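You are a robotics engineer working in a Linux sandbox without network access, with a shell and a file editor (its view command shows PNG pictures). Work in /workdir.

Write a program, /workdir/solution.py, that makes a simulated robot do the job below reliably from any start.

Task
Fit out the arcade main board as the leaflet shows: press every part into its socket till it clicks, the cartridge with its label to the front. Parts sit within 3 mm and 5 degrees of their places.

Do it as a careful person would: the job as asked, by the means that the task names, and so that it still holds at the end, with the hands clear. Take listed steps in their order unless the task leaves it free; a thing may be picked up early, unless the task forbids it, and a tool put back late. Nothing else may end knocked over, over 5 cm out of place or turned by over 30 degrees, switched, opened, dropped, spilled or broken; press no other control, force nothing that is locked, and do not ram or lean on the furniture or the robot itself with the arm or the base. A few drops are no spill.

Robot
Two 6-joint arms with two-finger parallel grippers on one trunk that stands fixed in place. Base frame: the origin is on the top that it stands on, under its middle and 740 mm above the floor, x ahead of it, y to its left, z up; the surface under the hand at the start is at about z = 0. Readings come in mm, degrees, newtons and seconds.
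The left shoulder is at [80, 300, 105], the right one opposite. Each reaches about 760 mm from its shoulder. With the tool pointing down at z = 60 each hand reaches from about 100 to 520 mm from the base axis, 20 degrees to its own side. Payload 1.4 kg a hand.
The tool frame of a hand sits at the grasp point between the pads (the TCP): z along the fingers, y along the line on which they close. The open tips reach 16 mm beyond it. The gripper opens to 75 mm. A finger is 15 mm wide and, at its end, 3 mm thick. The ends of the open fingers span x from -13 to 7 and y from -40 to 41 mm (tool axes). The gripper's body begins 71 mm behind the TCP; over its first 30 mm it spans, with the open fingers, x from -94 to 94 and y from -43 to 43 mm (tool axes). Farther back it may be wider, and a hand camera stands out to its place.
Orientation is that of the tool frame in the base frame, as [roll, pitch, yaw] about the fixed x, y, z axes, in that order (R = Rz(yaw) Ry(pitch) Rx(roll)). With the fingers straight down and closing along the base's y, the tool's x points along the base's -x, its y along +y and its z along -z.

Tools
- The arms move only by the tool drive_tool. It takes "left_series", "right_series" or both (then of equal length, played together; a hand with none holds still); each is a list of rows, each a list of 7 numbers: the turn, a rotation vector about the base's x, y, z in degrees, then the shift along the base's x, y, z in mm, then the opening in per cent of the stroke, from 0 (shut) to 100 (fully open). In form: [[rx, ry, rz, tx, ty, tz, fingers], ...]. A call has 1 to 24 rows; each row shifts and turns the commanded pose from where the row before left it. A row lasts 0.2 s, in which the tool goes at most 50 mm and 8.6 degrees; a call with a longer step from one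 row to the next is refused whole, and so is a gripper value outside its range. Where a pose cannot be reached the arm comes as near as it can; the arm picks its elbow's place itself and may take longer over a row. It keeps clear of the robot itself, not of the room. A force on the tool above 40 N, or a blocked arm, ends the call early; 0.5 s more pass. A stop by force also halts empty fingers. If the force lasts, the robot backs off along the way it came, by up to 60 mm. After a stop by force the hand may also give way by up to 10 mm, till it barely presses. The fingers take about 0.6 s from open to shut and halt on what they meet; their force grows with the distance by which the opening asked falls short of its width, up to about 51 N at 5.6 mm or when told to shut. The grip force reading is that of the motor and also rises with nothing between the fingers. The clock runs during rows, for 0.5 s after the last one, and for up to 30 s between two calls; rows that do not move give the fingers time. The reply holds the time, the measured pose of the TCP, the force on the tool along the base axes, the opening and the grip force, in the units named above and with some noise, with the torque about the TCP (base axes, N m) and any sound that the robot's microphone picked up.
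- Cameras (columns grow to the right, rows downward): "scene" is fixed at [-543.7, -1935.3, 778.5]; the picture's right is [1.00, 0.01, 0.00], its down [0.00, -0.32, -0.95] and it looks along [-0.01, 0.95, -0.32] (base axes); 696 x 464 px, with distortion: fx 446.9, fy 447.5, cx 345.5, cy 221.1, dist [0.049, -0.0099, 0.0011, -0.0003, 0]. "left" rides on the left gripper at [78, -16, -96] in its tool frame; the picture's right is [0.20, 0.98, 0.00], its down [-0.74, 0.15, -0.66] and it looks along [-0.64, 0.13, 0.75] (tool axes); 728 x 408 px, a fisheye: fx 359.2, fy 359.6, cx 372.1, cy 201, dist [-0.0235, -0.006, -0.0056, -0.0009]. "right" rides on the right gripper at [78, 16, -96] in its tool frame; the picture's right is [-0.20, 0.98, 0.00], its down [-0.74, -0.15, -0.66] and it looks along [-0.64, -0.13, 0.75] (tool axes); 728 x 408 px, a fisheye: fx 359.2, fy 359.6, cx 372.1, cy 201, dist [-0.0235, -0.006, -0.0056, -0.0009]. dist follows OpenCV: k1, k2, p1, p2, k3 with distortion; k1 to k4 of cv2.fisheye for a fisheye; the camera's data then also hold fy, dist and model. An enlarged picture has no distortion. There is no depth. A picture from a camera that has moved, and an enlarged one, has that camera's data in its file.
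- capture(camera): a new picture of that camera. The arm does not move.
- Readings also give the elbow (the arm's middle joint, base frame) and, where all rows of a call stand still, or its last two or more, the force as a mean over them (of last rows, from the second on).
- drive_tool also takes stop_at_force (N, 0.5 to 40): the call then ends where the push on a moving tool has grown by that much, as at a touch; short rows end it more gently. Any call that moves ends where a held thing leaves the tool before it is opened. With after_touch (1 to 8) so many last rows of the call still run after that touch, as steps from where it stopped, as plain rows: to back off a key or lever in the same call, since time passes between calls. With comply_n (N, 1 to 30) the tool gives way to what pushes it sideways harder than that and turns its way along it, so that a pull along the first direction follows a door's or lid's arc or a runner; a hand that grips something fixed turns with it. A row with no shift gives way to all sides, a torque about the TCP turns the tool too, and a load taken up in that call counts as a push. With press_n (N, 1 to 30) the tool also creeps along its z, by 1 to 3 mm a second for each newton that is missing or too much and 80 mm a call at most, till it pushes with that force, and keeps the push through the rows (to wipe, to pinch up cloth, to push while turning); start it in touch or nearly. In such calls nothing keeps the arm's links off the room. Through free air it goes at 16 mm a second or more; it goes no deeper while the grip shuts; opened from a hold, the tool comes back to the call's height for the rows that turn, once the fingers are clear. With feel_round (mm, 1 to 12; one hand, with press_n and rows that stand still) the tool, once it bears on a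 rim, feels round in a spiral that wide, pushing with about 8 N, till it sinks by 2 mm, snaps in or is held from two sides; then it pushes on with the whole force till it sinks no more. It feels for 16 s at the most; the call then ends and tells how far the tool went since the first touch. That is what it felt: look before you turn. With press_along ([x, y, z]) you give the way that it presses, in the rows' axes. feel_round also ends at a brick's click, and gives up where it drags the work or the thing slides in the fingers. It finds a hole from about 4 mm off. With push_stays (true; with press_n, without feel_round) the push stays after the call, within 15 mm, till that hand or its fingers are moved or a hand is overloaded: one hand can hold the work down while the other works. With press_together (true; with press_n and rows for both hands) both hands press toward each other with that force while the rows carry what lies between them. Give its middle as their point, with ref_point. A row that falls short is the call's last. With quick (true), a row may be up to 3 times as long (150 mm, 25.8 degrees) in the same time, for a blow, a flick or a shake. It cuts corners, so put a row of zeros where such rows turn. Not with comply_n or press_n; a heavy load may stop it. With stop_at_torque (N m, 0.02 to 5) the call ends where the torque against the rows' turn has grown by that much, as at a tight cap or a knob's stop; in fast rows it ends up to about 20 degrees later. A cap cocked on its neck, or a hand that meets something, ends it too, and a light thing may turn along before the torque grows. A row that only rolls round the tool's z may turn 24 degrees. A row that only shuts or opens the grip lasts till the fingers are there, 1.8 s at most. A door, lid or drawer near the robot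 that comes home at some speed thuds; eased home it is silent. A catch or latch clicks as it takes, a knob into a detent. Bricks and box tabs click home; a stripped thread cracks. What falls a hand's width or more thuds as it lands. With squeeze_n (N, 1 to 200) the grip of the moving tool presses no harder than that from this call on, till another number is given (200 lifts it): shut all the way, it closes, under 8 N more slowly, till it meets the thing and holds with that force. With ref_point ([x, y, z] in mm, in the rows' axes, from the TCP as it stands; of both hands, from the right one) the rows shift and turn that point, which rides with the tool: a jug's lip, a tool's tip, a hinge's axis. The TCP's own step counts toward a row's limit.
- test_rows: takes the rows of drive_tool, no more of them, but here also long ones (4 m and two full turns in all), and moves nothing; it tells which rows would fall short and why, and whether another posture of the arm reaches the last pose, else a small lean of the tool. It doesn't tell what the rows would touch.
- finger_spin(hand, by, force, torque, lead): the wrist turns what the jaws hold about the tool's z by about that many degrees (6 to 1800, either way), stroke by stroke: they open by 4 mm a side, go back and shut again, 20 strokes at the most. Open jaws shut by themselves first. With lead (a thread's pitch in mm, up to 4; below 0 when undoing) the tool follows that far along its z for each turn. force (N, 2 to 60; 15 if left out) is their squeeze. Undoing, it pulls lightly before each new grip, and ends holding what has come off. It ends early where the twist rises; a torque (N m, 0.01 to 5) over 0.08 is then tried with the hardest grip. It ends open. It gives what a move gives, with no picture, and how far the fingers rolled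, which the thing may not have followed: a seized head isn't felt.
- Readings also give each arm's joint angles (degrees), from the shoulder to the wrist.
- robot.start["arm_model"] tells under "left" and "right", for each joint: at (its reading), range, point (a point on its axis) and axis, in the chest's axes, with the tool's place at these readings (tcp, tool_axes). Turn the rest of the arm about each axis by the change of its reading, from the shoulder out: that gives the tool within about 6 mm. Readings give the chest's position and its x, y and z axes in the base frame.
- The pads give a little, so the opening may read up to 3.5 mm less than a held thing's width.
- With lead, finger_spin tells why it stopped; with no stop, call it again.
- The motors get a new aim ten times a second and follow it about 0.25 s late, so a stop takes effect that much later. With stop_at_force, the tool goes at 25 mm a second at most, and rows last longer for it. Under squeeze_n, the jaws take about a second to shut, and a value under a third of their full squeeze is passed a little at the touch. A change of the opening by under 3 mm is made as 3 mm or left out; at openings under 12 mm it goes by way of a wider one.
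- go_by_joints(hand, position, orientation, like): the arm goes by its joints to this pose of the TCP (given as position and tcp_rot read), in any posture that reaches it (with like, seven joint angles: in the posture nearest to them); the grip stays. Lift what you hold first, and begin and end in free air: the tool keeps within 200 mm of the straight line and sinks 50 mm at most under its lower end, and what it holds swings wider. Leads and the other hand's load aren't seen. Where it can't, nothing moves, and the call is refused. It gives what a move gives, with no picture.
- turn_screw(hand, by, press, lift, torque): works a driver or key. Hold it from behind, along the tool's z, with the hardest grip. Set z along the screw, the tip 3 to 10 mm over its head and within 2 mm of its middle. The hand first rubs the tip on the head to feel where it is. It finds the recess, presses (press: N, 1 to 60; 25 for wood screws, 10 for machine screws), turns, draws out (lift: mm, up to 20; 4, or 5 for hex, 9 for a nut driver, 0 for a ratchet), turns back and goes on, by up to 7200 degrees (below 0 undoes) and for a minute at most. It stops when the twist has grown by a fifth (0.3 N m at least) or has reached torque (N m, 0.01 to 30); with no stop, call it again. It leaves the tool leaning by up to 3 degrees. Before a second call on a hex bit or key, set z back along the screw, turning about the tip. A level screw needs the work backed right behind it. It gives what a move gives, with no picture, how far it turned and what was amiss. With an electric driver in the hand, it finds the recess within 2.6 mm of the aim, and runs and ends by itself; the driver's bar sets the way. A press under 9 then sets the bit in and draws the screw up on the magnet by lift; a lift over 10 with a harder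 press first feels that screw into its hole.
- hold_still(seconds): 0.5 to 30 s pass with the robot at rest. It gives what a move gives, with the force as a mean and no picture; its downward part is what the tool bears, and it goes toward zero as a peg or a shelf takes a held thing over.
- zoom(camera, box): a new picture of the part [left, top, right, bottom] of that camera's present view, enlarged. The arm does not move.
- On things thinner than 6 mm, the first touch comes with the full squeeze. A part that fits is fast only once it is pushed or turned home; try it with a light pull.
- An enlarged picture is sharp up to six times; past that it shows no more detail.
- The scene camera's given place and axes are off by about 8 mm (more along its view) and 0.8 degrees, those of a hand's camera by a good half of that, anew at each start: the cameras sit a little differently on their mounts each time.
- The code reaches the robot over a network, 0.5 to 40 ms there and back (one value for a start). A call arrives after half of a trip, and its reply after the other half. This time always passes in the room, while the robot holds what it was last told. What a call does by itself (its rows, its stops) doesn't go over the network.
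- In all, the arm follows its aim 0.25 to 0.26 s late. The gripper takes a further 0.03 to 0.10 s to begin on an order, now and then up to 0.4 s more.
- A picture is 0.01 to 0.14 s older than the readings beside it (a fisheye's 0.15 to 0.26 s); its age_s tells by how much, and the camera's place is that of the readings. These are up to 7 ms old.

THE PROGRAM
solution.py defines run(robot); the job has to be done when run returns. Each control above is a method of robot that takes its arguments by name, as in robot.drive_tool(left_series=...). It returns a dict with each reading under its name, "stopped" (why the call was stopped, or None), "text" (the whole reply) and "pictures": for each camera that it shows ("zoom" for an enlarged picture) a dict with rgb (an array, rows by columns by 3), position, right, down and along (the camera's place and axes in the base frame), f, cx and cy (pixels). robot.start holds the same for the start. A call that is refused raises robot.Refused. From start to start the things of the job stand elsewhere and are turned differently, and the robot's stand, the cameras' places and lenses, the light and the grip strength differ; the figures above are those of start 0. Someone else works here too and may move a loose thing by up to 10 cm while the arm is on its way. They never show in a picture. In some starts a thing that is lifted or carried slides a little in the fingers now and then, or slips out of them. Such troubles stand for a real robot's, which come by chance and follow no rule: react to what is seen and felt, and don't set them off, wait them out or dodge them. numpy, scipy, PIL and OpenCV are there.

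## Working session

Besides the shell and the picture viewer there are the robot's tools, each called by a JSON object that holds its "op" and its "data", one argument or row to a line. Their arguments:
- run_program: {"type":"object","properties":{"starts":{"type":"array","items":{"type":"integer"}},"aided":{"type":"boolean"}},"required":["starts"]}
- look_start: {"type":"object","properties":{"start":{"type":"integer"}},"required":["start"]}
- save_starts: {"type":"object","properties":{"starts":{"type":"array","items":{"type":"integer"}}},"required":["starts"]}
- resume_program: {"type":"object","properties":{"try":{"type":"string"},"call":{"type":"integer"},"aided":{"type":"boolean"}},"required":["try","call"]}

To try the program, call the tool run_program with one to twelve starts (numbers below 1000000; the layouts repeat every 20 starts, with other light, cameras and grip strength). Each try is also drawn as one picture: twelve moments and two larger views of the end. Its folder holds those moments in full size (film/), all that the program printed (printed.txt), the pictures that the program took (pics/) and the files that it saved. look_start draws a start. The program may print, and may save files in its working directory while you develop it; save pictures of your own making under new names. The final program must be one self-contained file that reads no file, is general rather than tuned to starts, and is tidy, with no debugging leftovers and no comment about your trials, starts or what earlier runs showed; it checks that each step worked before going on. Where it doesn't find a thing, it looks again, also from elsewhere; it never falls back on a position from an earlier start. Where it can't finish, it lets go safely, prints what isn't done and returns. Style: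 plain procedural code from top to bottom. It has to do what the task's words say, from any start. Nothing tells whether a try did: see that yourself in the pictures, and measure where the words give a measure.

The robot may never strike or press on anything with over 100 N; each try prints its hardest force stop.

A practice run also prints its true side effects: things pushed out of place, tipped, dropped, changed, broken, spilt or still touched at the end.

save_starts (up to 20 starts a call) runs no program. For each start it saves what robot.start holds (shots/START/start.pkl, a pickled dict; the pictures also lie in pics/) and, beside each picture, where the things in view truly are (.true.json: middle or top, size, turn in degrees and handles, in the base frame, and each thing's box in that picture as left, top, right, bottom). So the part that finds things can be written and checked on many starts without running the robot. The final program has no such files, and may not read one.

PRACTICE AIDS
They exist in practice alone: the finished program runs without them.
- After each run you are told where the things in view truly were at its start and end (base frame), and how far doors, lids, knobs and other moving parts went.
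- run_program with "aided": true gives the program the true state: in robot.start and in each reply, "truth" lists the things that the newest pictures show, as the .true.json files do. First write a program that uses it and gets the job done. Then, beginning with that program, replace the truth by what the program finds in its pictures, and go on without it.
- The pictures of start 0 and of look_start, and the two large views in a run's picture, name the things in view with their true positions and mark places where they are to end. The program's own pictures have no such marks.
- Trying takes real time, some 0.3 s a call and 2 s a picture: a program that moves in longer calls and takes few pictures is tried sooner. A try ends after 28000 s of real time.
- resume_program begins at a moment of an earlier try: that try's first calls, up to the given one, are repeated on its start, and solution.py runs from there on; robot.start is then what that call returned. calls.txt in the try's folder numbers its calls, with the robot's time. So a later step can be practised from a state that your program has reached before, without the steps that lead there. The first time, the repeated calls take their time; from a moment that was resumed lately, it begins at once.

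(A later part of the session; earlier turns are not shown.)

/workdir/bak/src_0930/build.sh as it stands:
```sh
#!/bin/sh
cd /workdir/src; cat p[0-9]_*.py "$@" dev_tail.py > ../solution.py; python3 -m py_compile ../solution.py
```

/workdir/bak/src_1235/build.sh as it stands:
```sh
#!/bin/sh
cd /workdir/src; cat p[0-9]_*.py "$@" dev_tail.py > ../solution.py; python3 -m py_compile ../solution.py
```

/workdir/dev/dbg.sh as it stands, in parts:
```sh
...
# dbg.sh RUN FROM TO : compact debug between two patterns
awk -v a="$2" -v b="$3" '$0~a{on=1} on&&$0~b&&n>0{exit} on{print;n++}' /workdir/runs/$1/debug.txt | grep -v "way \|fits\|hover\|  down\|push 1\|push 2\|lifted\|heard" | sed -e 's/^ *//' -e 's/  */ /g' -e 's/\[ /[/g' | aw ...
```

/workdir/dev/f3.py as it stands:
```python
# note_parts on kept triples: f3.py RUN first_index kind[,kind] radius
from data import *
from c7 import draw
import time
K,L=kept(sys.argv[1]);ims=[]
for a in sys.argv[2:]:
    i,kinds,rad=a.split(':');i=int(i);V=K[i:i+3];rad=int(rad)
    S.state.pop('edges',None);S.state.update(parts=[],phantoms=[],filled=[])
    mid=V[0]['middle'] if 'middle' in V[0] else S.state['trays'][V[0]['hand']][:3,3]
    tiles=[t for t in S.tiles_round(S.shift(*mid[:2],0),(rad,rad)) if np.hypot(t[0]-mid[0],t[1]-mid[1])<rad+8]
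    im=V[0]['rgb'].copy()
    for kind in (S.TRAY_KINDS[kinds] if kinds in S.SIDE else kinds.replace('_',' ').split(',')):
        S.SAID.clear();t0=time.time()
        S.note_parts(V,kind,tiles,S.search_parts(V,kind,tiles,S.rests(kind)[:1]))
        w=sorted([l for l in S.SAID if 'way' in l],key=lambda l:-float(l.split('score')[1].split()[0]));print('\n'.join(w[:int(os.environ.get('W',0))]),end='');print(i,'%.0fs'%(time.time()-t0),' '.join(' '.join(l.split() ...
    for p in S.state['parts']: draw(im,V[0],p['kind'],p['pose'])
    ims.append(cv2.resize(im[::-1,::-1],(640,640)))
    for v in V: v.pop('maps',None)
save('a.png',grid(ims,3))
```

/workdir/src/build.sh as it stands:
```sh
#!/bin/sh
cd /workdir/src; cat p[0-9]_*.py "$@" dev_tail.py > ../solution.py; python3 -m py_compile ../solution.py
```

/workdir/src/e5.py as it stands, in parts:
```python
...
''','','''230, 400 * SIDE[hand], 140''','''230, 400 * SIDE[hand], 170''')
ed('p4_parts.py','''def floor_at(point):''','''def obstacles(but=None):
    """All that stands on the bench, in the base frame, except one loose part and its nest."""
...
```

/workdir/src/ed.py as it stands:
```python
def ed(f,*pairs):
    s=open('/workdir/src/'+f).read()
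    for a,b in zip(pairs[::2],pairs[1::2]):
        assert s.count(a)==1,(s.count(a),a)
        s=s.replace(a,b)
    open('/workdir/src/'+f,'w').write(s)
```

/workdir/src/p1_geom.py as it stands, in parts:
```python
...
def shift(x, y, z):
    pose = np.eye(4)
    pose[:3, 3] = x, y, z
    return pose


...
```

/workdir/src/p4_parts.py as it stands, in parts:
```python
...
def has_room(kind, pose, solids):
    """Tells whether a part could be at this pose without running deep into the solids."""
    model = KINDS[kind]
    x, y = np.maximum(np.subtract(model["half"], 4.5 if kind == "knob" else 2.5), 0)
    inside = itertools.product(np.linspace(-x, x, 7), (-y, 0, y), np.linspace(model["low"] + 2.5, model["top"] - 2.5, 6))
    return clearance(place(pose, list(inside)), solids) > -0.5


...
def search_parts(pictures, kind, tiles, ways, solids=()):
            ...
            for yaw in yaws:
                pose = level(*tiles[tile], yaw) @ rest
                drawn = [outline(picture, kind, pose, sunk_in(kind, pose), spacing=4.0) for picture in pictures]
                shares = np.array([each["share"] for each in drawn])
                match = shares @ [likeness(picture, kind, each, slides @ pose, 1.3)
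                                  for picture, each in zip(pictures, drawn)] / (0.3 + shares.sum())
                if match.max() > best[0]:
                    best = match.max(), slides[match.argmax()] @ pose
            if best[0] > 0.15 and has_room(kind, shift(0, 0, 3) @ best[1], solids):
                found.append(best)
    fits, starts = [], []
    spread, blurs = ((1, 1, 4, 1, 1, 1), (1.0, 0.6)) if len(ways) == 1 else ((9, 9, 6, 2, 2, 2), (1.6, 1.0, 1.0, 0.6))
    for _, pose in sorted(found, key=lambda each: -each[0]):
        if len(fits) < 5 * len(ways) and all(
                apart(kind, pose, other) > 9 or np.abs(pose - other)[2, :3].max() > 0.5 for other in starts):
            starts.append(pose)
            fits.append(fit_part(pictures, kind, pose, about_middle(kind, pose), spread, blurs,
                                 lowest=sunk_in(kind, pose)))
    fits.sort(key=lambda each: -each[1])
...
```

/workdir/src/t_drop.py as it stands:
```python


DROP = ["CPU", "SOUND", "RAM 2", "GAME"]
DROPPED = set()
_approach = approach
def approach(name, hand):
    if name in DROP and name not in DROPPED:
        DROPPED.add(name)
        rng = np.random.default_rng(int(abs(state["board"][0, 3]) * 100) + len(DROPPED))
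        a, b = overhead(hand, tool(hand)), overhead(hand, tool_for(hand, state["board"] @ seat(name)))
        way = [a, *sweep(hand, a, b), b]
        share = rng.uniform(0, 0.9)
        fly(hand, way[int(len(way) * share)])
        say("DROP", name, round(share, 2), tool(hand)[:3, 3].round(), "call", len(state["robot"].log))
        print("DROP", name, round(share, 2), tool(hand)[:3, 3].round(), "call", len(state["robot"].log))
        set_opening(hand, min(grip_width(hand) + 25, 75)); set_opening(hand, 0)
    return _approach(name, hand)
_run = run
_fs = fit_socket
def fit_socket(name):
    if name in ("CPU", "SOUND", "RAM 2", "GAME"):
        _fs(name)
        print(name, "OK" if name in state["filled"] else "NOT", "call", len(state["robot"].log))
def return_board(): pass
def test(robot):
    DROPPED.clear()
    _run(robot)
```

View /workdir/v/a.png

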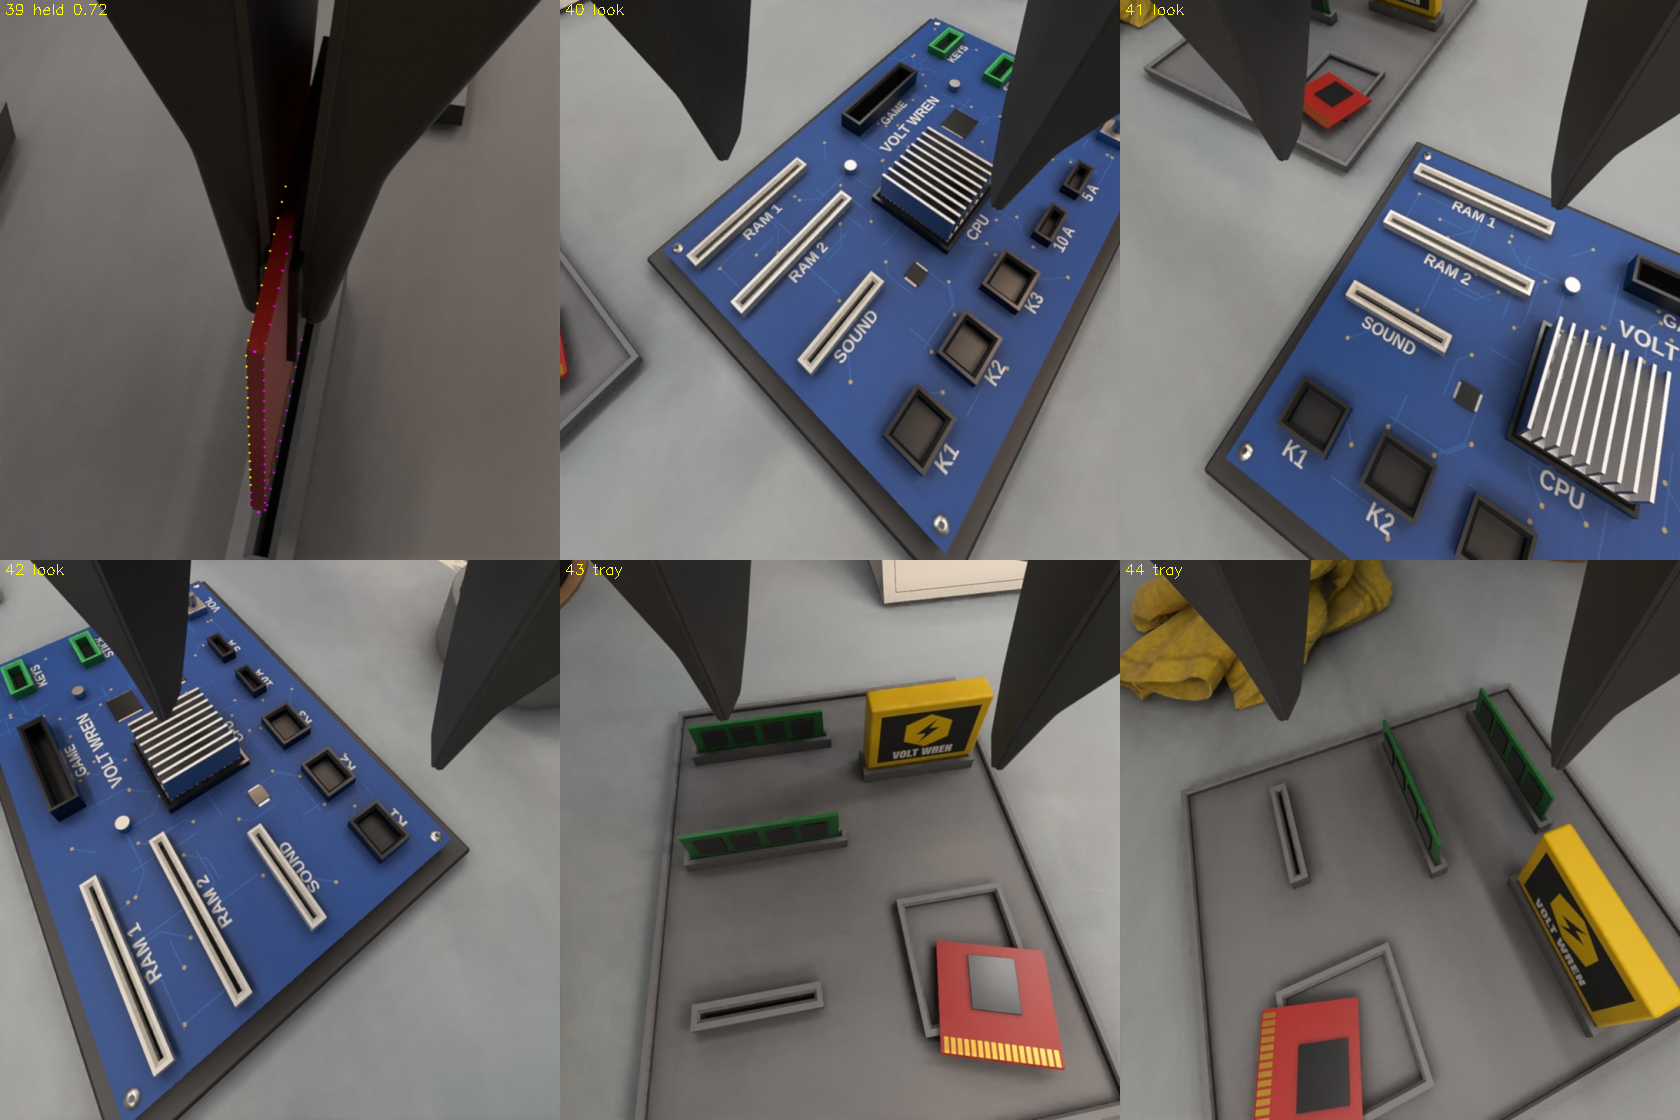

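```bash
cd /workdir/src; PYTHONPATH=. python3 - <<'E'
from ed import ed
ed('p4_parts.py', """            if best[0] > 0.15 and has_room(kind, shift(0, 0, 3) @ best[1], solids):
                found.append(best)
""", """            # A fallen part may lie on top of a nest or a socket.
            raised = [shift(0, 0, rise) @ best[1] for rise in (0, 6) if best[0] > 0.15]
            found += [(best[0], pose) for pose in raised if has_room(kind, shift(0, 0, 3) @ pose, solids)][:1]
""")
E
./build.sh; cd ../dev; python3 k.py 032_start0 3 500 list | tr '\n' ';' | cut -c1-100;  W=3 python3 f3.py 032_start0 43:sound_card:90 40:sound_card:90 46:sound_card:90 49:sound_card:90; cat k.py
```

```text
0:tr 1:tr 2:tr 3:tr 4:tr 5:tr 6:bo 7:bo 8:bo 9:bo 10:sthea 11:sthea 12:sthea 13:hehea 14:lo 15:lo 16
      way 0 0 0 0 match 0.64 signs 0.09 gap 1.4 score 0.74 tilt 99
      way 0 180 0 0 match 0.53 signs -0.05 gap 1.8 score 0.53 tilt 84
      way 1 90 0 0 match 0.42 signs -0.06 gap 1.3 score 0.36 tilt 9643 7s fits sound card [] fits sound card [0.73, 0.44, 0.35, 0.34, 0.34, 0.31] found sound card [288.2 139.2 13. ] heading 74 tilt 99
40 1s fits sound card [] fits sound card [0.29, 0.28, 0.21, 0.18]
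      way 0 0 0 0 match 0.69 signs 0.02 gap 3.5 score 0.74 tilt 96
      way 0 180 0 0 match 0.65 signs -0.07 gap 3.5 score 0.62 tilt 85
      way 1 270 0 0 match 0.57 signs -0.07 gap -0.1 score 0.50 tilt 9146 6s fits sound card [] fits sound card [0.76, 0.47, 0.35, 0.33, 0.32, 0.31] found sound card [287.7 137.7 10.9] heading 75 tilt 96
      way 0 0 0 0 match 0.57 signs 0.04 gap 4.8 score 0.64 tilt 94
      way 0 180 0 0 match 0.52 signs -0.13 gap 4.7 score 0.37 tilt 84
      way 1 270 0 0 match 0.41 signs -0.08 gap 6.4 score 0.36 tilt 8949 7s fits sound card [] fits sound card [0.67, 0.34, 0.33, 0.32, 0.3, 0.29] found sound card [288.2 138.6 14.3] heading 74 tilt 94
# k.py run cols width first last [tags] : kept pictures with overlays
from data import *
from c7 import draw
K,L=kept(sys.argv[1]);cols=int(sys.argv[2]);w=int(sys.argv[3])
sel=sys.argv[4].split(',')
if sel==['list']:
    print(' '.join('%d:%s%s'%(i,k['tag'][:2],k.get('kind','')[:3]) for i,k in enumerate(K)));sys.exit()
idx=[]
for s in sel:
    if '-' in s: a,b=map(int,s.split('-'));idx+=range(a,b+1)
    else: idx.append(int(s))
ims=[]
for i in idx:
    p=K[i];im=p['rgb'].copy()
    if 'kind' in p and os.environ.get('O','1')=='1': draw(im,p,p['kind'],p['pose'])
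    im=cv2.resize(im[::-1,::-1],(w,w),interpolation=cv2.INTER_AREA)
    cv2.putText(im,'%d %s %s'%(i,p['tag'],'%.2f'%p['match'] if 'match' in p else ''),(4,14),0,.5,(255,255,0),1);ims.append(im)
save('a.png',grid(ims,cols))
```

View /workdir/v/a.png

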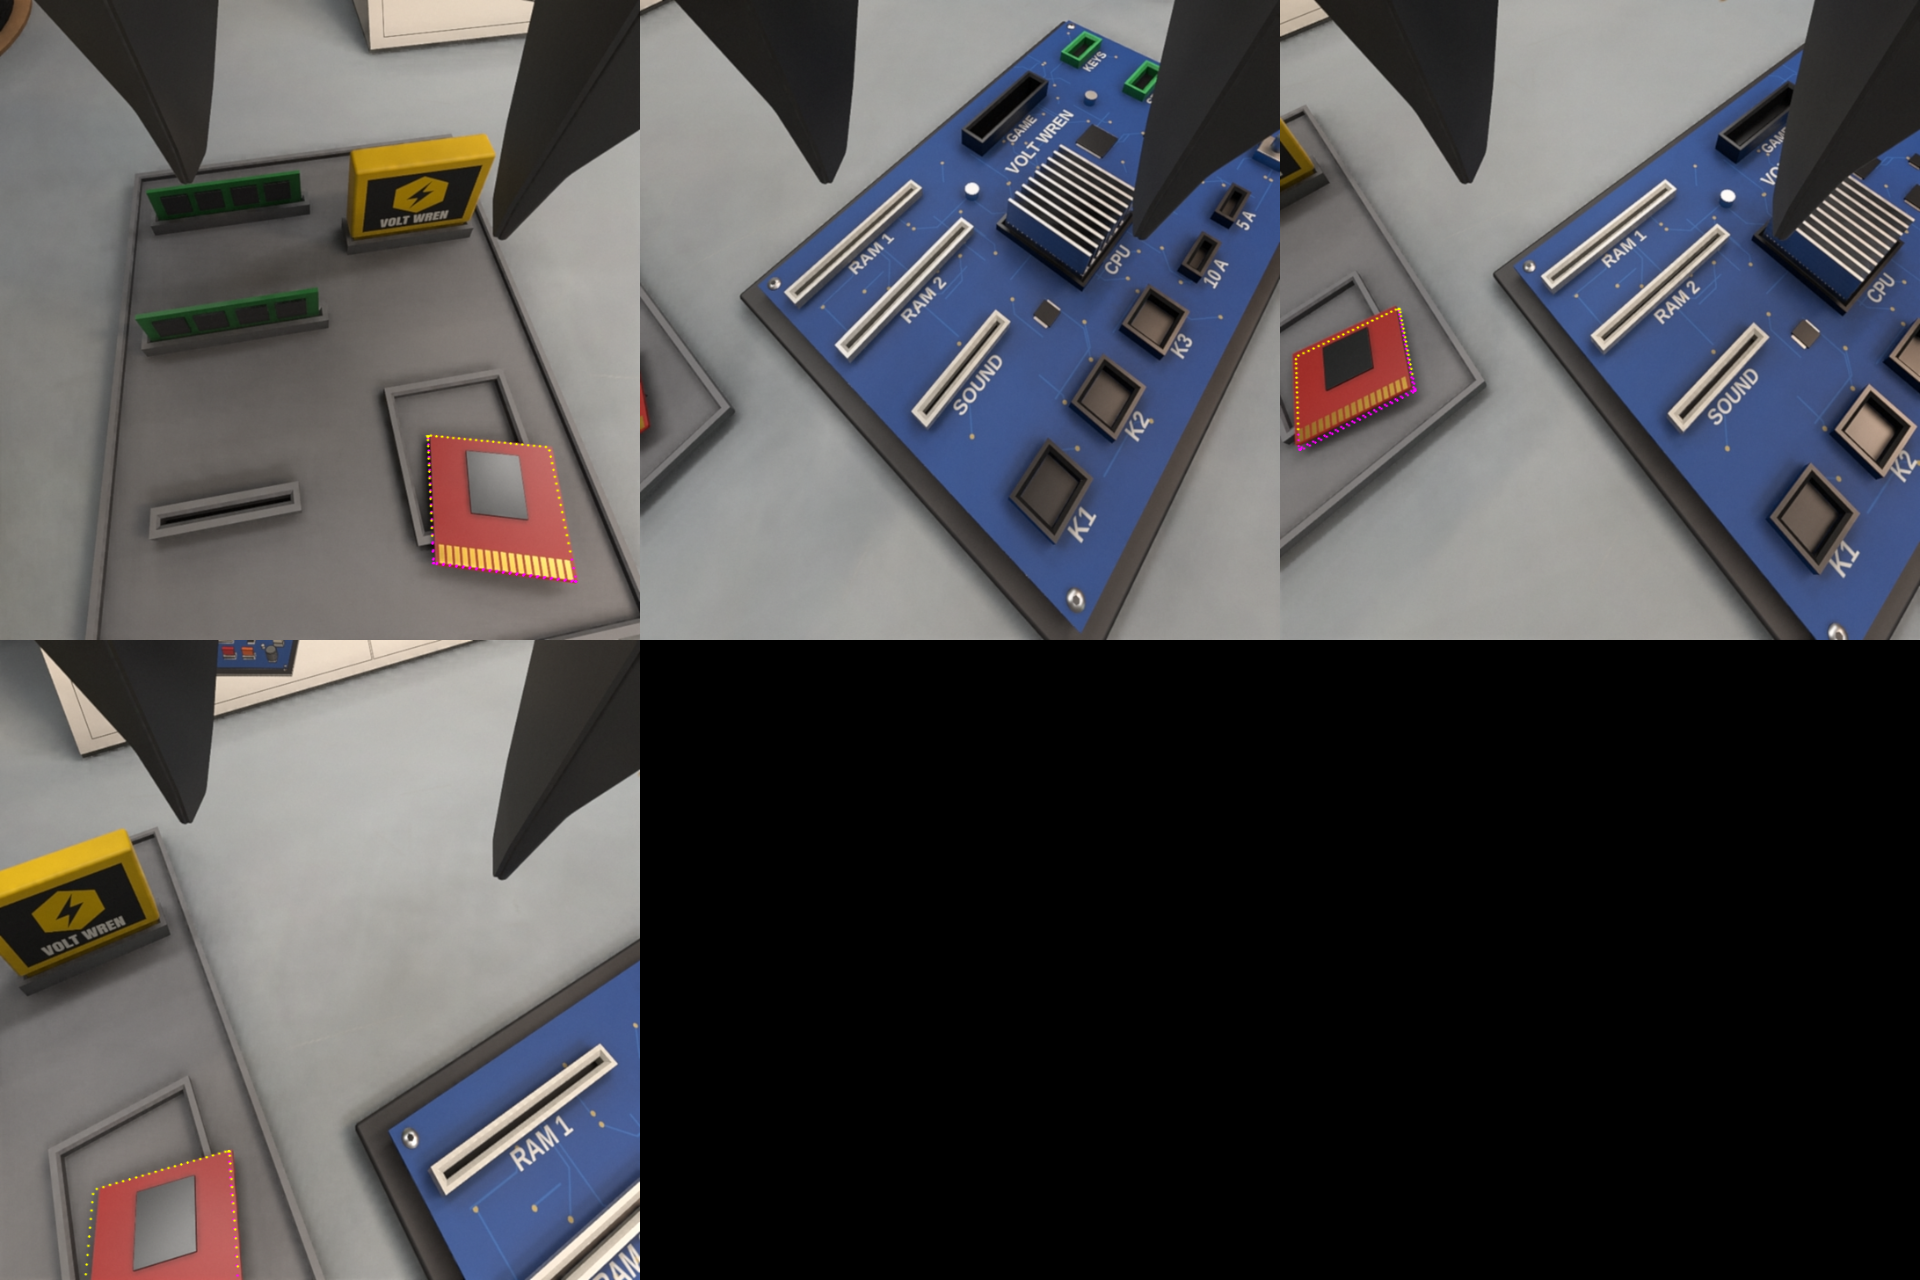

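```bash
cd /workdir/dev; for r in 032_start0 032_start1; do echo == $r; grep -a "^DROP\|found\|FAILED\|^[A-Z0-9][A-Z0-9 ]* [0-9]* (\|LAY\|meeting\|CLICK" ../runs/$r/debug.txt | sed -n '/^DROP/,$p' | grep -v nested | sed 's/  */ /g' | cut -c1-110; done
```

```text
== 032_start0
DROP CPU 0.19 [317. 115. 117.] call 103
 FAILED CPU
 found heat sink [323. 121.3 5. ] heading -84 tilt 0 
CPU 0 ('CPU', 'left', 1, 0) call 156
 rest [-0.6 0.7 -0.7] attempt 0 CLICK
SOUND 0 ('SOUND', 'left', 0, 0) call 185
DROP SOUND 0.41 [290. 131. 124.] call 196
 FAILED SOUND
RAM 2 0 ('RAM 2', 'left', 0, 0) call 338
DROP RAM 2 0.22 [364. 172. 121.] call 350
 FAILED RAM 2
RAM 2 8 ('RAM 2', 'left', 0, -10) call 362
 rest [-1.4 -0.8 4.1] attempt 1 CLICK
GAME 8 ('GAME', 'left', 0, -10) call 401
DROP GAME 0.89 [291. -65. 147.] call 412
 FAILED GAME
 found cartridge [ 347.7 -139.2 7.6] heading 176 tilt 91 
 found cartridge [ 349.3 -139.9 5.8] heading 176 tilt 89 
GAME 117 ('GAME', 'left', 0, -20) FIRST call 494
 meeting 21
 rest [ 1.2 0.7 -1.1] attempt 0 CLICK
== 032_start1
DROP CPU 0.41 [308. 90. 120.] call 100
 FAILED CPU
 found heat sink [306.6 89.2 0. ] heading 93 tilt 0 
CPU 0 ('CPU', 'left', 3, 0) call 153
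 rest [ 0.4 -0.8 -0.3] attempt 0 CLICK
SOUND 10 ('SOUND', 'left', 2, -10) call 180
DROP SOUND 0.03 [319. 267. 122.] call 191
 FAILED SOUND
SOUND 16 ('SOUND', 'left', 2, -20) call 223
 rest [-2.1 0.9 -1.2] attempt 0 CLICK
RAM 2 8 ('RAM 2', 'left', 2, -10) call 248
DROP RAM 2 0.78 [292. -56. 118.] call 265
 FAILED RAM 2
RAM 2 16 ('RAM 2', 'left', 2, -20) call 281
 rest [-1.3 1.2 -0.2] attempt 0 CLICK
GAME 0 ('GAME', 'left', 2, 0) call 313
DROP GAME 0.03 [406. 174. 144.] call 325
 FAILED GAME
 found cartridge [409.4 193.7 44.8] heading 85 tilt 101 
 found cartridge [409.4 192.9 45. ] heading 88 tilt 102 
GAME 100 ('GAME', 'right', 0, 0) FIRST call 364
 meeting 20
 rest [0.4 0.2 0.1] attempt 0 CLICK
```

```bash
cd /workdir/src; sed -i 's/DROP = \["CPU", "SOUND", "RAM 2", "GAME"\]/DROP = ["CPU", "SOUND", "RAM 1", "GAME"]/; s/if name in ("CPU", "SOUND", "RAM 2", "GAME"):/if name in ("CPU", "SOUND", "RAM 2", "RAM 1", "GAME"):/' t_drop.py; ./build.sh t_drop.py
```

```text
(no output)
```

{"op": "run_program", "data": {
  "starts": [0,6,12,14]
}}

```text
start 0: the program ran to its end; ended at 2463 s after 813 calls; force stops 0; side effects: none; picture: runs/033_start0/film.png
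truly, at the start (base frame, mm): arcade main board middle [408.0, -53.0, 16.0], turned -89.0 degrees; volume knob middle [420.0, -393.0, 14.0], turned -90.0 degrees; large heat sink middle [325.0, 143.0, 17.0], turned -90.0 degrees; memory card middle [436.0, 221.0, 21.0], turned -90.0 degrees; memory card middle [380.0, 221.0, 21.0], turned -90.0 degrees; sound card middle [320.0, 227.0, 23.0], turned -90.0 degrees; blue relay middle [310.0, -297.0, 20.0], turned -90.0 degrees; blue relay middle [310.0, -345.0, 20.0], turned -90.0 degrees; blue relay middle [310.0, -393.0, 20.0], turned -90.0 degrees; red fuse middle [358.0, -345.0, 16.0], turned -90.0 degrees; orange fuse middle [358.0, -297.0, 16.0], turned -90.0 degrees; terminal plug middle [420.0, -297.0, 17.0], turned -90.0 degrees; terminal plug middle [420.0, -345.0, 17.0], turned -90.0 degrees; wireless dongle middle [358.0, -393.0, 23.0], turned -90.0 degrees; game cartridge middle [415.0, 140.0, 36.0], turned -90.0 degrees; component tray middle [370.0, -345.0, 7.0], turned -90.0 degrees
truly, at the end (base frame, mm): arcade main board middle [222.0, -56.0, 16.0], turned -89.0 degrees; volume knob middle [420.0, -393.0, 14.0], turned -90.0 degrees; large heat sink middle [219.0, -46.0, 28.0], turned -89.0 degrees; memory card middle [251.0, 22.0, 32.0], turned -89.0 degrees; memory card middle [326.0, 63.0, 2.0], turned -89.0 degrees; sound card middle [172.0, 234.0, 2.0], turned -148.0 degrees; blue relay middle [310.0, -297.0, 20.0], turned -90.0 degrees; blue relay middle [310.0, -345.0, 20.0], turned -90.0 degrees; blue relay middle [310.0, -393.0, 20.0], turned -90.0 degrees; red fuse middle [358.0, -345.0, 16.0], turned -90.0 degrees; orange fuse middle [358.0, -297.0, 16.0], turned -90.0 degrees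; terminal plug middle [420.0, -297.0, 17.0], turned -90.0 degrees; terminal plug middle [420.0, -345.0, 17.0], turned -90.0 degrees; wireless dongle middle [358.0, -393.0, 23.0], turned -90.0 degrees; game cartridge middle [239.0, -199.0, 15.0], turned 88.0 degrees; yellow t-shirt middle [350.0, 417.0, 31.0], its own corners (two of the hem, then the upper outer ends) [[345.0, 496.0, 1.0], [353.0, 424.0, 1.0], [251.0, 368.0, 1.0], [426.0, 472.0, 1.0]], the middle of its top edge [327.0, 333.0, 5.0], 20% lying open
DROP CPU 0.87 [233. -33. 118.] call 103
FAILED CPU held ['left'] call 106
CPU OK call 148
DROP SOUND 0.76 [248.  67. 124.] call 159
FAILED SOUND held ['left'] call 162
FAILED SOUND held [] call 219
FAILED SOUND held [] call 235
FAILED SOUND held [] call 251
SOUND NOT call 383
FAILED RAM 2 held [] call 385
RAM 2 OK call 417
DROP RAM 1 0.73 [314.  58. 121.] call 428
FAILED RAM 1 held ['left'] call 431
RAM 1 NOT call 649
DROP GAME 0.88 [273. -63. 151.] call 659
FAILED GAME held ['left'] call 662
GAME NOT call 811
Not done: sound card in SOUND, memory card in RAM 1, cartridge in GAME, dongle in USB, plug in KEYS, plug in STICK, relay in K1, relay in K2, relay in K3, knob in VOL, orange fuse in 5 A, red fuse in 10 A
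pecks  | slips 1 stops 8 calls 813 pics 262

start 6: the program ran to its end; ended at 2418 s after 788 calls; force stops 0; side effects: none; picture: runs/033_start6/film.png
truly, at the start (base frame, mm): arcade main board middle [376.0, -30.0, 16.0], turned 83.0 degrees; volume knob middle [420.0, -343.0, 14.0], turned -90.0 degrees; large heat sink middle [324.0, 197.0, 17.0], turned -88.0 degrees; memory card middle [433.0, 278.0, 21.0], turned -88.0 degrees; memory card middle [377.0, 277.0, 21.0], turned -88.0 degrees; sound card middle [317.0, 281.0, 23.0], turned -88.0 degrees; blue relay middle [310.0, -247.0, 20.0], turned -90.0 degrees; blue relay middle [310.0, -295.0, 20.0], turned -90.0 degrees; blue relay middle [310.0, -343.0, 20.0], turned -90.0 degrees; red fuse middle [370.0, -300.0, 16.0], turned -54.0 degrees; orange fuse middle [337.0, -286.0, 16.0], turned -80.0 degrees; terminal plug middle [374.0, -244.0, 17.0], turned -169.0 degrees; terminal plug middle [420.0, -295.0, 17.0], turned -90.0 degrees; wireless dongle middle [358.0, -343.0, 23.0], turned -90.0 degrees; game cartridge middle [414.0, 197.0, 36.0], turned -88.0 degrees; component tray middle [370.0, -295.0, 7.0], turned -90.0 degrees
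truly, at the end (base frame, mm): arcade main board middle [220.0, -36.0, 16.0], turned 82.0 degrees; volume knob middle [420.0, -343.0, 14.0], turned -90.0 degrees; large heat sink middle [324.0, 115.0, 12.0], turned 90.0 degrees; memory card middle [179.0, -109.0, 32.0], turned -98.0 degrees; memory card middle [148.0, -104.0, 32.0], turned -98.0 degrees; sound card middle [326.0, -7.0, 6.0], turned -97.0 degrees; blue relay middle [310.0, -247.0, 20.0], turned -90.0 degrees; blue relay middle [310.0, -295.0, 20.0], turned -90.0 degrees; blue relay middle [310.0, -343.0, 20.0], turned -90.0 degrees; red fuse middle [370.0, -300.0, 16.0], turned -54.0 degrees; orange fuse middle [337.0, -286.0, 16.0], turned -80.0 degrees; terminal plug middle [374.0, -244.0, 17.0], turned -169.0 degrees; terminal plug middle [420.0, -295.0, 17.0], turned -90.0 degrees; wireless dongle middle [358.0, -343.0, 23.0], turned -90.0 degrees; game cartridge middle [166.0, -4.0, 47.0], turned 82.0 degrees; yellow t-shirt middle [349.0, 467.0, 32.0], its own corners (two of the hem, then the upper outer ends) [[345.0, 546.0, 1.0], [353.0, 474.0, 1.0], [251.0, 418.0, 1.0], [426.0, 522.0, 1.0]], the middle of its top edge [327.0, 383.0, 5.0], 20% lying open
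DROP CPU 0.21 [323. 146. 117.] call 101
FAILED CPU held ['left'] call 104
CPU NOT call 255
DROP SOUND 0.7 [313.  -9. 138.] call 266
FAILED SOUND held ['left'] call 269
SOUND NOT call 489
RAM 2 OK call 518
DROP RAM 1 0.64 [289.  -5. 123.] call 531
FAILED RAM 1 held ['left'] call 534
RAM 1 OK call 645
DROP GAME 0.3 [342. 102. 144.] call 665
FAILED GAME held ['left'] call 669
GAME OK call 785
Not done: heat sink in CPU, sound card in SOUND, dongle in USB, plug in KEYS, plug in STICK, relay in K1, relay in K2, relay in K3, knob in VOL, orange fuse in 5 A, red fuse in 10 A
pecks  | slips 1 stops 0 calls 788 pics 268

start 12: the program ran to its end; ended at 1932 s after 742 calls; force stops 1, the hardest at 40 N; side effects: none; picture: runs/033_start12/film.png
truly, at the start (base frame, mm): arcade main board middle [240.0, 17.0, 16.0], turned -94.0 degrees; volume knob middle [320.0, -293.0, 14.0], turned -90.0 degrees; large heat sink middle [225.0, 243.0, 17.0], turned -90.0 degrees; memory card middle [336.0, 321.0, 21.0], turned -90.0 degrees; memory card middle [280.0, 321.0, 21.0], turned -90.0 degrees; sound card middle [220.0, 327.0, 23.0], turned -90.0 degrees; blue relay middle [242.0, -252.0, 20.0], turned -98.0 degrees; blue relay middle [210.0, -293.0, 20.0], turned -90.0 degrees; red fuse middle [286.0, -215.0, 16.0], turned 80.0 degrees; orange fuse middle [258.0, -197.0, 16.0], turned -90.0 degrees; terminal plug middle [320.0, -197.0, 17.0], turned -90.0 degrees; terminal plug middle [320.0, -245.0, 17.0], turned -90.0 degrees; wireless dongle middle [258.0, -293.0, 23.0], turned -90.0 degrees; game cartridge middle [315.0, 240.0, 36.0], turned -90.0 degrees; card tray middle [270.0, 285.0, 7.0], turned -90.0 degrees; component tray middle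 [270.0, -245.0, 7.0], turned -90.0 degrees
truly, at the end (base frame, mm): arcade main board middle [240.0, 17.0, 16.0], turned -94.0 degrees; volume knob middle [320.0, -293.0, 14.0], turned -90.0 degrees; large heat sink middle [238.0, 27.0, 28.0], turned -94.0 degrees; memory card middle [275.0, 92.0, 32.0], turned -94.0 degrees; memory card middle [341.0, 155.0, 7.0], turned -84.0 degrees; sound card middle [238.0, 105.0, 34.0], turned 86.0 degrees; blue relay middle [210.0, -197.0, 20.0], turned -90.0 degrees; blue relay middle [242.0, -252.0, 20.0], turned -98.0 degrees; blue relay middle [210.0, -293.0, 20.0], turned -90.0 degrees; red fuse middle [286.0, -215.0, 16.0], turned 80.0 degrees; orange fuse middle [258.0, -197.0, 16.0], turned -90.0 degrees; terminal plug middle [320.0, -197.0, 17.0], turned -90.0 degrees; terminal plug middle [320.0, -245.0, 17.0], turned -90.0 degrees; wireless dongle middle [258.0, -293.0, 23.0], turned -90.0 degrees; game cartridge middle [296.0, -11.0, 47.0], turned -94.0 degrees; yellow t-shirt middle [249.0, 517.0, 32.0], its own corners (two of the hem, then the upper outer ends) [[245.0, 596.0, 1.0], [253.0, 524.0, 1.0], [151.0, 468.0, 1.0], [326.0, 572.0, 1.0]], the middle of its top edge [227.0, 433.0, 5.0], 20% lying open
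DROP CPU 0.03 [206. 242. 114.] call 71
FAILED CPU held ['left'] call 74
FAILED CPU held ['left'] call 279
CPU OK call 322
DROP SOUND 0.41 [240. 245. 130.] call 333
FAILED SOUND held ['left'] call 336
SOUND OK call 446
RAM 2 OK call 475
DROP RAM 1 0.67 [306. 167. 127.] call 488
FAILED RAM 1 held ['left'] call 491
FAILED RAM 1 held [] call 502
RAM 1 NOT call 630
DROP GAME 0.8 [280.  -9. 142.] call 665
FAILED GAME held ['left'] call 668
GAME OK call 739
Not done: memory card in RAM 1, dongle in USB, plug in KEYS, plug in STICK, relay in K1, relay in K2, relay in K3, knob in VOL, orange fuse in 5 A, red fuse in 10 A
pecks CPU:0/27- CPU:1/27- CPU:2/6- CPU:3/6- CPU:4/27- CPU:5/6- CPU:6/27- CPU:7/6- CPU:8/27 | slips 3 stops 1 calls 742 pics 266

start 14: the program ran to its end; ended at 1935 s after 609 calls; force stops 0; side effects: none; picture: runs/033_start14/film.png
truly, at the start (base frame, mm): arcade main board middle [352.0, -16.0, 16.0], turned -78.0 degrees; volume knob middle [420.0, -343.0, 14.0], turned -90.0 degrees; large heat sink middle [325.0, 193.0, 17.0], turned -90.0 degrees; memory card middle [436.0, 271.0, 21.0], turned -90.0 degrees; memory card middle [380.0, 271.0, 21.0], turned -90.0 degrees; sound card middle [320.0, 277.0, 23.0], turned -90.0 degrees; blue relay middle [310.0, -247.0, 20.0], turned -90.0 degrees; blue relay middle [310.0, -295.0, 20.0], turned -90.0 degrees; blue relay middle [310.0, -343.0, 20.0], turned -90.0 degrees; red fuse middle [386.0, -354.0, 16.0], turned 103.0 degrees; orange fuse middle [358.0, -247.0, 16.0], turned -90.0 degrees; terminal plug middle [398.0, -245.0, 17.0], turned -17.0 degrees; terminal plug middle [404.0, -313.0, 17.0], turned 1.0 degrees; wireless dongle middle [358.0, -343.0, 23.0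], turned -90.0 degrees; game cartridge middle [415.0, 190.0, 36.0], turned -90.0 degrees; component tray middle [370.0, -295.0, 7.0], turned -90.0 degrees
truly, at the end (base frame, mm): arcade main board middle [254.0, -24.0, 16.0], turned -81.0 degrees; volume knob middle [420.0, -343.0, 14.0], turned -90.0 degrees; large heat sink middle [323.0, 198.0, 22.0], turned -128.0 degrees; memory card middle [303.0, 63.0, 32.0], turned 99.0 degrees; memory card middle [271.0, 57.0, 32.0], turned -81.0 degrees; sound card middle [232.0, 61.0, 34.0], turned -81.0 degrees; blue relay middle [310.0, -247.0, 20.0], turned -90.0 degrees; blue relay middle [310.0, -295.0, 20.0], turned -90.0 degrees; blue relay middle [310.0, -343.0, 20.0], turned -90.0 degrees; red fuse middle [386.0, -354.0, 16.0], turned 103.0 degrees; orange fuse middle [358.0, -247.0, 16.0], turned -90.0 degrees; terminal plug middle [398.0, -245.0, 17.0], turned -17.0 degrees; terminal plug middle [404.0, -313.0, 17.0], turned 1.0 degrees; wireless dongle middle [358.0, -343.0, 23.0], turned -90.0 degrees; game cartridge middle [315.0, -39.0, 47.0], turned -81.0 degrees; yellow t-shirt middle [349.0, 467.0, 32.0], its own corners (two of the hem, then the upper outer ends) [[345.0, 546.0, 1.0], [353.0, 474.0, 1.0], [251.0, 418.0, 1.0], [426.0, 522.0, 1.0]], the middle of its top edge [327.0, 383.0, 5.0], 20% lying open
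DROP CPU 0.05 [314. 196. 115.] call 74
FAILED CPU held ['left'] call 77
FAILED CPU held [] call 140
FAILED CPU held [] call 149
FAILED CPU held [] call 158
FAILED CPU held [] call 199
FAILED CPU held [] call 208
FAILED CPU held [] call 217
FAILED CPU held [] call 227
CPU NOT call 235
DROP SOUND 0.79 [259. 106. 124.] call 245
FAILED SOUND held ['left'] call 248
SOUND OK call 398
RAM 2 OK call 424
DROP RAM 1 0.87 [313.  82. 120.] call 435
FAILED RAM 1 held ['left'] call 438
RAM 1 OK call 533
DROP GAME 0.16 [409. 178. 143.] call 546
FAILED GAME held ['left'] call 549
GAME OK call 606
Not done: heat sink in CPU, dongle in USB, plug in KEYS, plug in STICK, relay in K1, relay in K2, relay in K3, knob in VOL, orange fuse in 5 A, red fuse in 10 A
pecks  | slips 1 stops 0 calls 609 pics 224
```

```bash
cd /workdir/dev; cat > sec.sh <<'E'
#!/bin/sh
# sec.sh RUN FROM TO : terse debug incl. fits
awk -v a="$2" -v b="$3" '$0~a{on=1} on&&$0~b&&n>0{exit} on{print;n++}' /workdir/runs/$1/debug.txt | grep -av "way \|hover\|  down\|push 1\|push 2\|lifted\|heard\|nested\|front \|fits.*\[\]" | sed -e 's/^ *//' -e 's/  */ /g' -e 's/\[ /[/g' -e 's/^\(fits .*\[[0-9.]*, [0-9.]*\),.*/\1]/' | awk '/^\[[0-9]+\] /{n=$1;next} {printf "%s %s | ", n, substr($0,1,100);n=""} END{print ""}'
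E
chmod +x sec.sh; ./sec.sh 033_start0 "^DROP SOUND" "^RAM 2" | cut -c1-3500; echo; ./sec.sh 033_start0 "^DROP RAM 1" "^GAME" | cut -c1-2000; echo; ./sec.sh 033_start0 "^DROP GAME" "^XXX" | cut -c1-2000
```

```text
 DROP SOUND 0.76 [248. 67. 124.] call 159 |  FAILED SOUND | [32] tray 0.9 [363. 185.] -90 | [35] tray by 2 [5.3 -4. ] -0.4 |  fits memory card [0.6, 0.51] |  fits cartridge [0.69] | [44] fits sound card [0.56, 0.51] |  found sound card [179.9 216.1 1.5] heading 30 tilt 87  | [46] fits sound card [0.7, 0.69] |  found sound card [180. 215.9 6.2] heading 31 tilt 91  |  SOUND 100 ('SOUND', 'right', 2, 0) FIRST call 215 |  meeting 17 | [47] standing 0.75 [-0.3 0.3 -0.2 -0.8 0.1 -0.2] z 6.0 |  DRIVE ["left hand out of reach, approached as far as the arm can: row 3 (row 3: the arm would meet t |  FAILED SOUND | [49] fits sound card [0.69, 0.49] |  found sound card [180. 216.1 5.6] heading 31 tilt 90  | [51] fits sound card [0.63, 0.63] |  found sound card [179.9 216.2 1.4] heading 31 tilt 90  |  SOUND 108 ('SOUND', 'right', 2, -10) FIRST call 231 |  meeting 18 | [52] standing 0.80 [-0. -0.3 0.1 0.2 -0.7 0.2] z 1.6 |  DRIVE ["left hand out of reach, approached as far as the arm can: row 2 (row 2: the arm would meet t |  FAILED SOUND | [54] fits sound card [0.68, 0.47] |  found sound card [180. 216.5 1.3] heading 31 tilt 90  | [56] fits sound card [0.72, 0.72] |  found sound card [180.3 216. 1.5] heading 31 tilt 89  |  SOUND 116 ('SOUND', 'right', 2, -20) FIRST call 247 |  meeting 20 | [57] standing 0.79 [0.1 -0.8 -0.1 -0.1 -0.7 0.4] z 1.9 |  DRIVE ["left hand out of reach, approached as far as the arm can: row 3 (row 3: the arm would meet t |  FAILED SOUND | [59] fits sound card [0.67, 0.46] |  found sound card [180.3 216.1 5.1] heading 31 tilt 90  | [61] fits sound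 card [0.52, 0.52] |  tray 0.89 [365. 183.] -93 | [64] tray by 3 [3.5 -2.8] 1.9 |  fits memory card [0.55, 0.53] |  fits cartridge [0.73] | [67] fits sound card [0.57, 0.36] | [70] fits sound card [0.56, 0.56] | [79] DRIVE astray [-0.1 1.2 -3.7 2.5 0.5 0.4] | [102] DRIVE ["left joints allow a turn about the tool's z of: [110.0, -130.0]", 'the left forearm leant on |  DRIVE ["left joints allow a turn about the tool's z of: [150.0, -90.0]", 'the left forearm leant on  |  DRIVE astray [3.4 0.1 0.7 -1.2 0.4 0.5] | 

 DROP RAM 1 0.73 [314. 58. 121.] call 428 |  FAILED RAM 1 | [121] fits memory card [0.57] |  fits memory card [0.6, 0.58] |  found memory card [308.3 59.3 3.6] heading 90 tilt 94  | [124] fits memory card [0.58, 0.58] |  found memory card [307.9 59.2 2.6] heading 90 tilt 93  |  RAM 1 1000 None call 447 |  LAY ANEW left [205. 124. 0.] | [125] standing 0.71 [-0. -0.1 0.3 0.7 0.1 -0. ] z 5.0 | [126] standing 0.70 [0. -0.1 -0. 0.2 -1.1 -0. ] z 5.0 | [127] standing 0.60 [0. 0. 0.1 -0.5 0.7 -0.1] z 4.9 |  miss [-0.1 -0.1 0.4] | [128] held 0.67 [-0.2 0. -0.1 -0.1 -0.5 0. ] 0.67 [-0.1 0.2 -0. -0.2 -0.4 0.5] 11.2 | [131] fits cartridge [0.66] |  found cartridge [203.9 124.5 0. ] heading -91 tilt 0  |  RAM 1 1000 None call 470 |  LAY ANEW right [380. -51. 0.] | [132] standing 0.71 [0. 0. 0.1 -1.8 -0.2 0. ] z 0.0 | [133] standing 0.64 [0. -0. 0. -0.5 -0.3 0.1] z 0.2 | [134] standing 0.63 [0. 0.1 -0.1 0.6 -0.1 0.1] z 0.3 |  miss [0. 1. 1.9] | [135] held 0.74 [-0.1 0.1 0.1 0. 0.4 -0. ] 0.77 [-0. 1.5 0.1 -0.8 -0.4 1.9] 55.1 | [138] fits cartridge [0.68] |  found cartridge [380.3 -51.5 0. ] heading -131 tilt 0  |  RAM 1 1000 None call 499 |  LAY ANEW right [205. 124. 0.] | [139] standing 0.75 [0. -0. 0.1 -0.5 0.7 -0. ] z -0.0 | [140] standing 0.76 [0. 0. -0. 0.3 -0.2 -0.1] z -0.1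 | [141] standing 0.75 [-0. -0. -0.1 0.5 -0.7 0.1] z -0.0 |  miss [-0. 1. 0.6] | [142] held 0.80 [-0. 0. 0. -0.1 0.6 -0. ] 0.80 [-0. -0.2 0. 0. 0.6 -0.4] 55.1 | [145] fits cartridge [0.68] |  found cartridge [206.5 123.4 0. ] heading -91 tilt 0  |  RAM 1 1000 None call 527 |  LAY ANEW right [380. -51. 0.] | [146] standing 0.70 [0. -0. 0.1 -1.5 -0.3 0.1] z 0.1 | [147] standing 0.71 [0. 0. 0.1 -0.4 0.3 0.1] z 0.1 | [148] standing 0.67 [0. 0.1 -0. -1.2 0. 0.1] z 0.3 |  miss [-1. 0.8 -0.3] | [149] held 0.75 [-0. 0.1 0. -0. 0.4 -0. ] 0.78 [0. 1.7 0. -1. -0.5 2.2] 55.1 | [152] fits cartridge [0.67] |  found cartridge [380.7 -52. 0. ] heading -131 tilt 0  |  RAM 1 1000 None call 556 |  LAY ANEW right [205. 124. 0

 DROP GAME 0.88 [273. -63. 151.] call 659 |  FAILED GAME | [184] fits cartridge [0.63, 0.59] |  tray 0.94 [366.3 184. ] -92 | [187] fits memory card [0.22, 0.2] |  fits cartridge [0.32, 0.23] | [190] fits cartridge [0.25, 0.25] | [193] fits cartridge [0.26, 0.23] | [196] fits cartridge [0.35, 0.29] | [199] fits cartridge [0.26, 0.25] | [202] fits cartridge [0.32, 0.3] | [205] fits cartridge [0.36, 0.35] | [214] fits cartridge [0.19, 0.19] | [223] fits cartridge [0.34, 0.3] | [226] fits cartridge [0.43, 0.4] | [229] fits cartridge [0.24, 0.19] | 
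```

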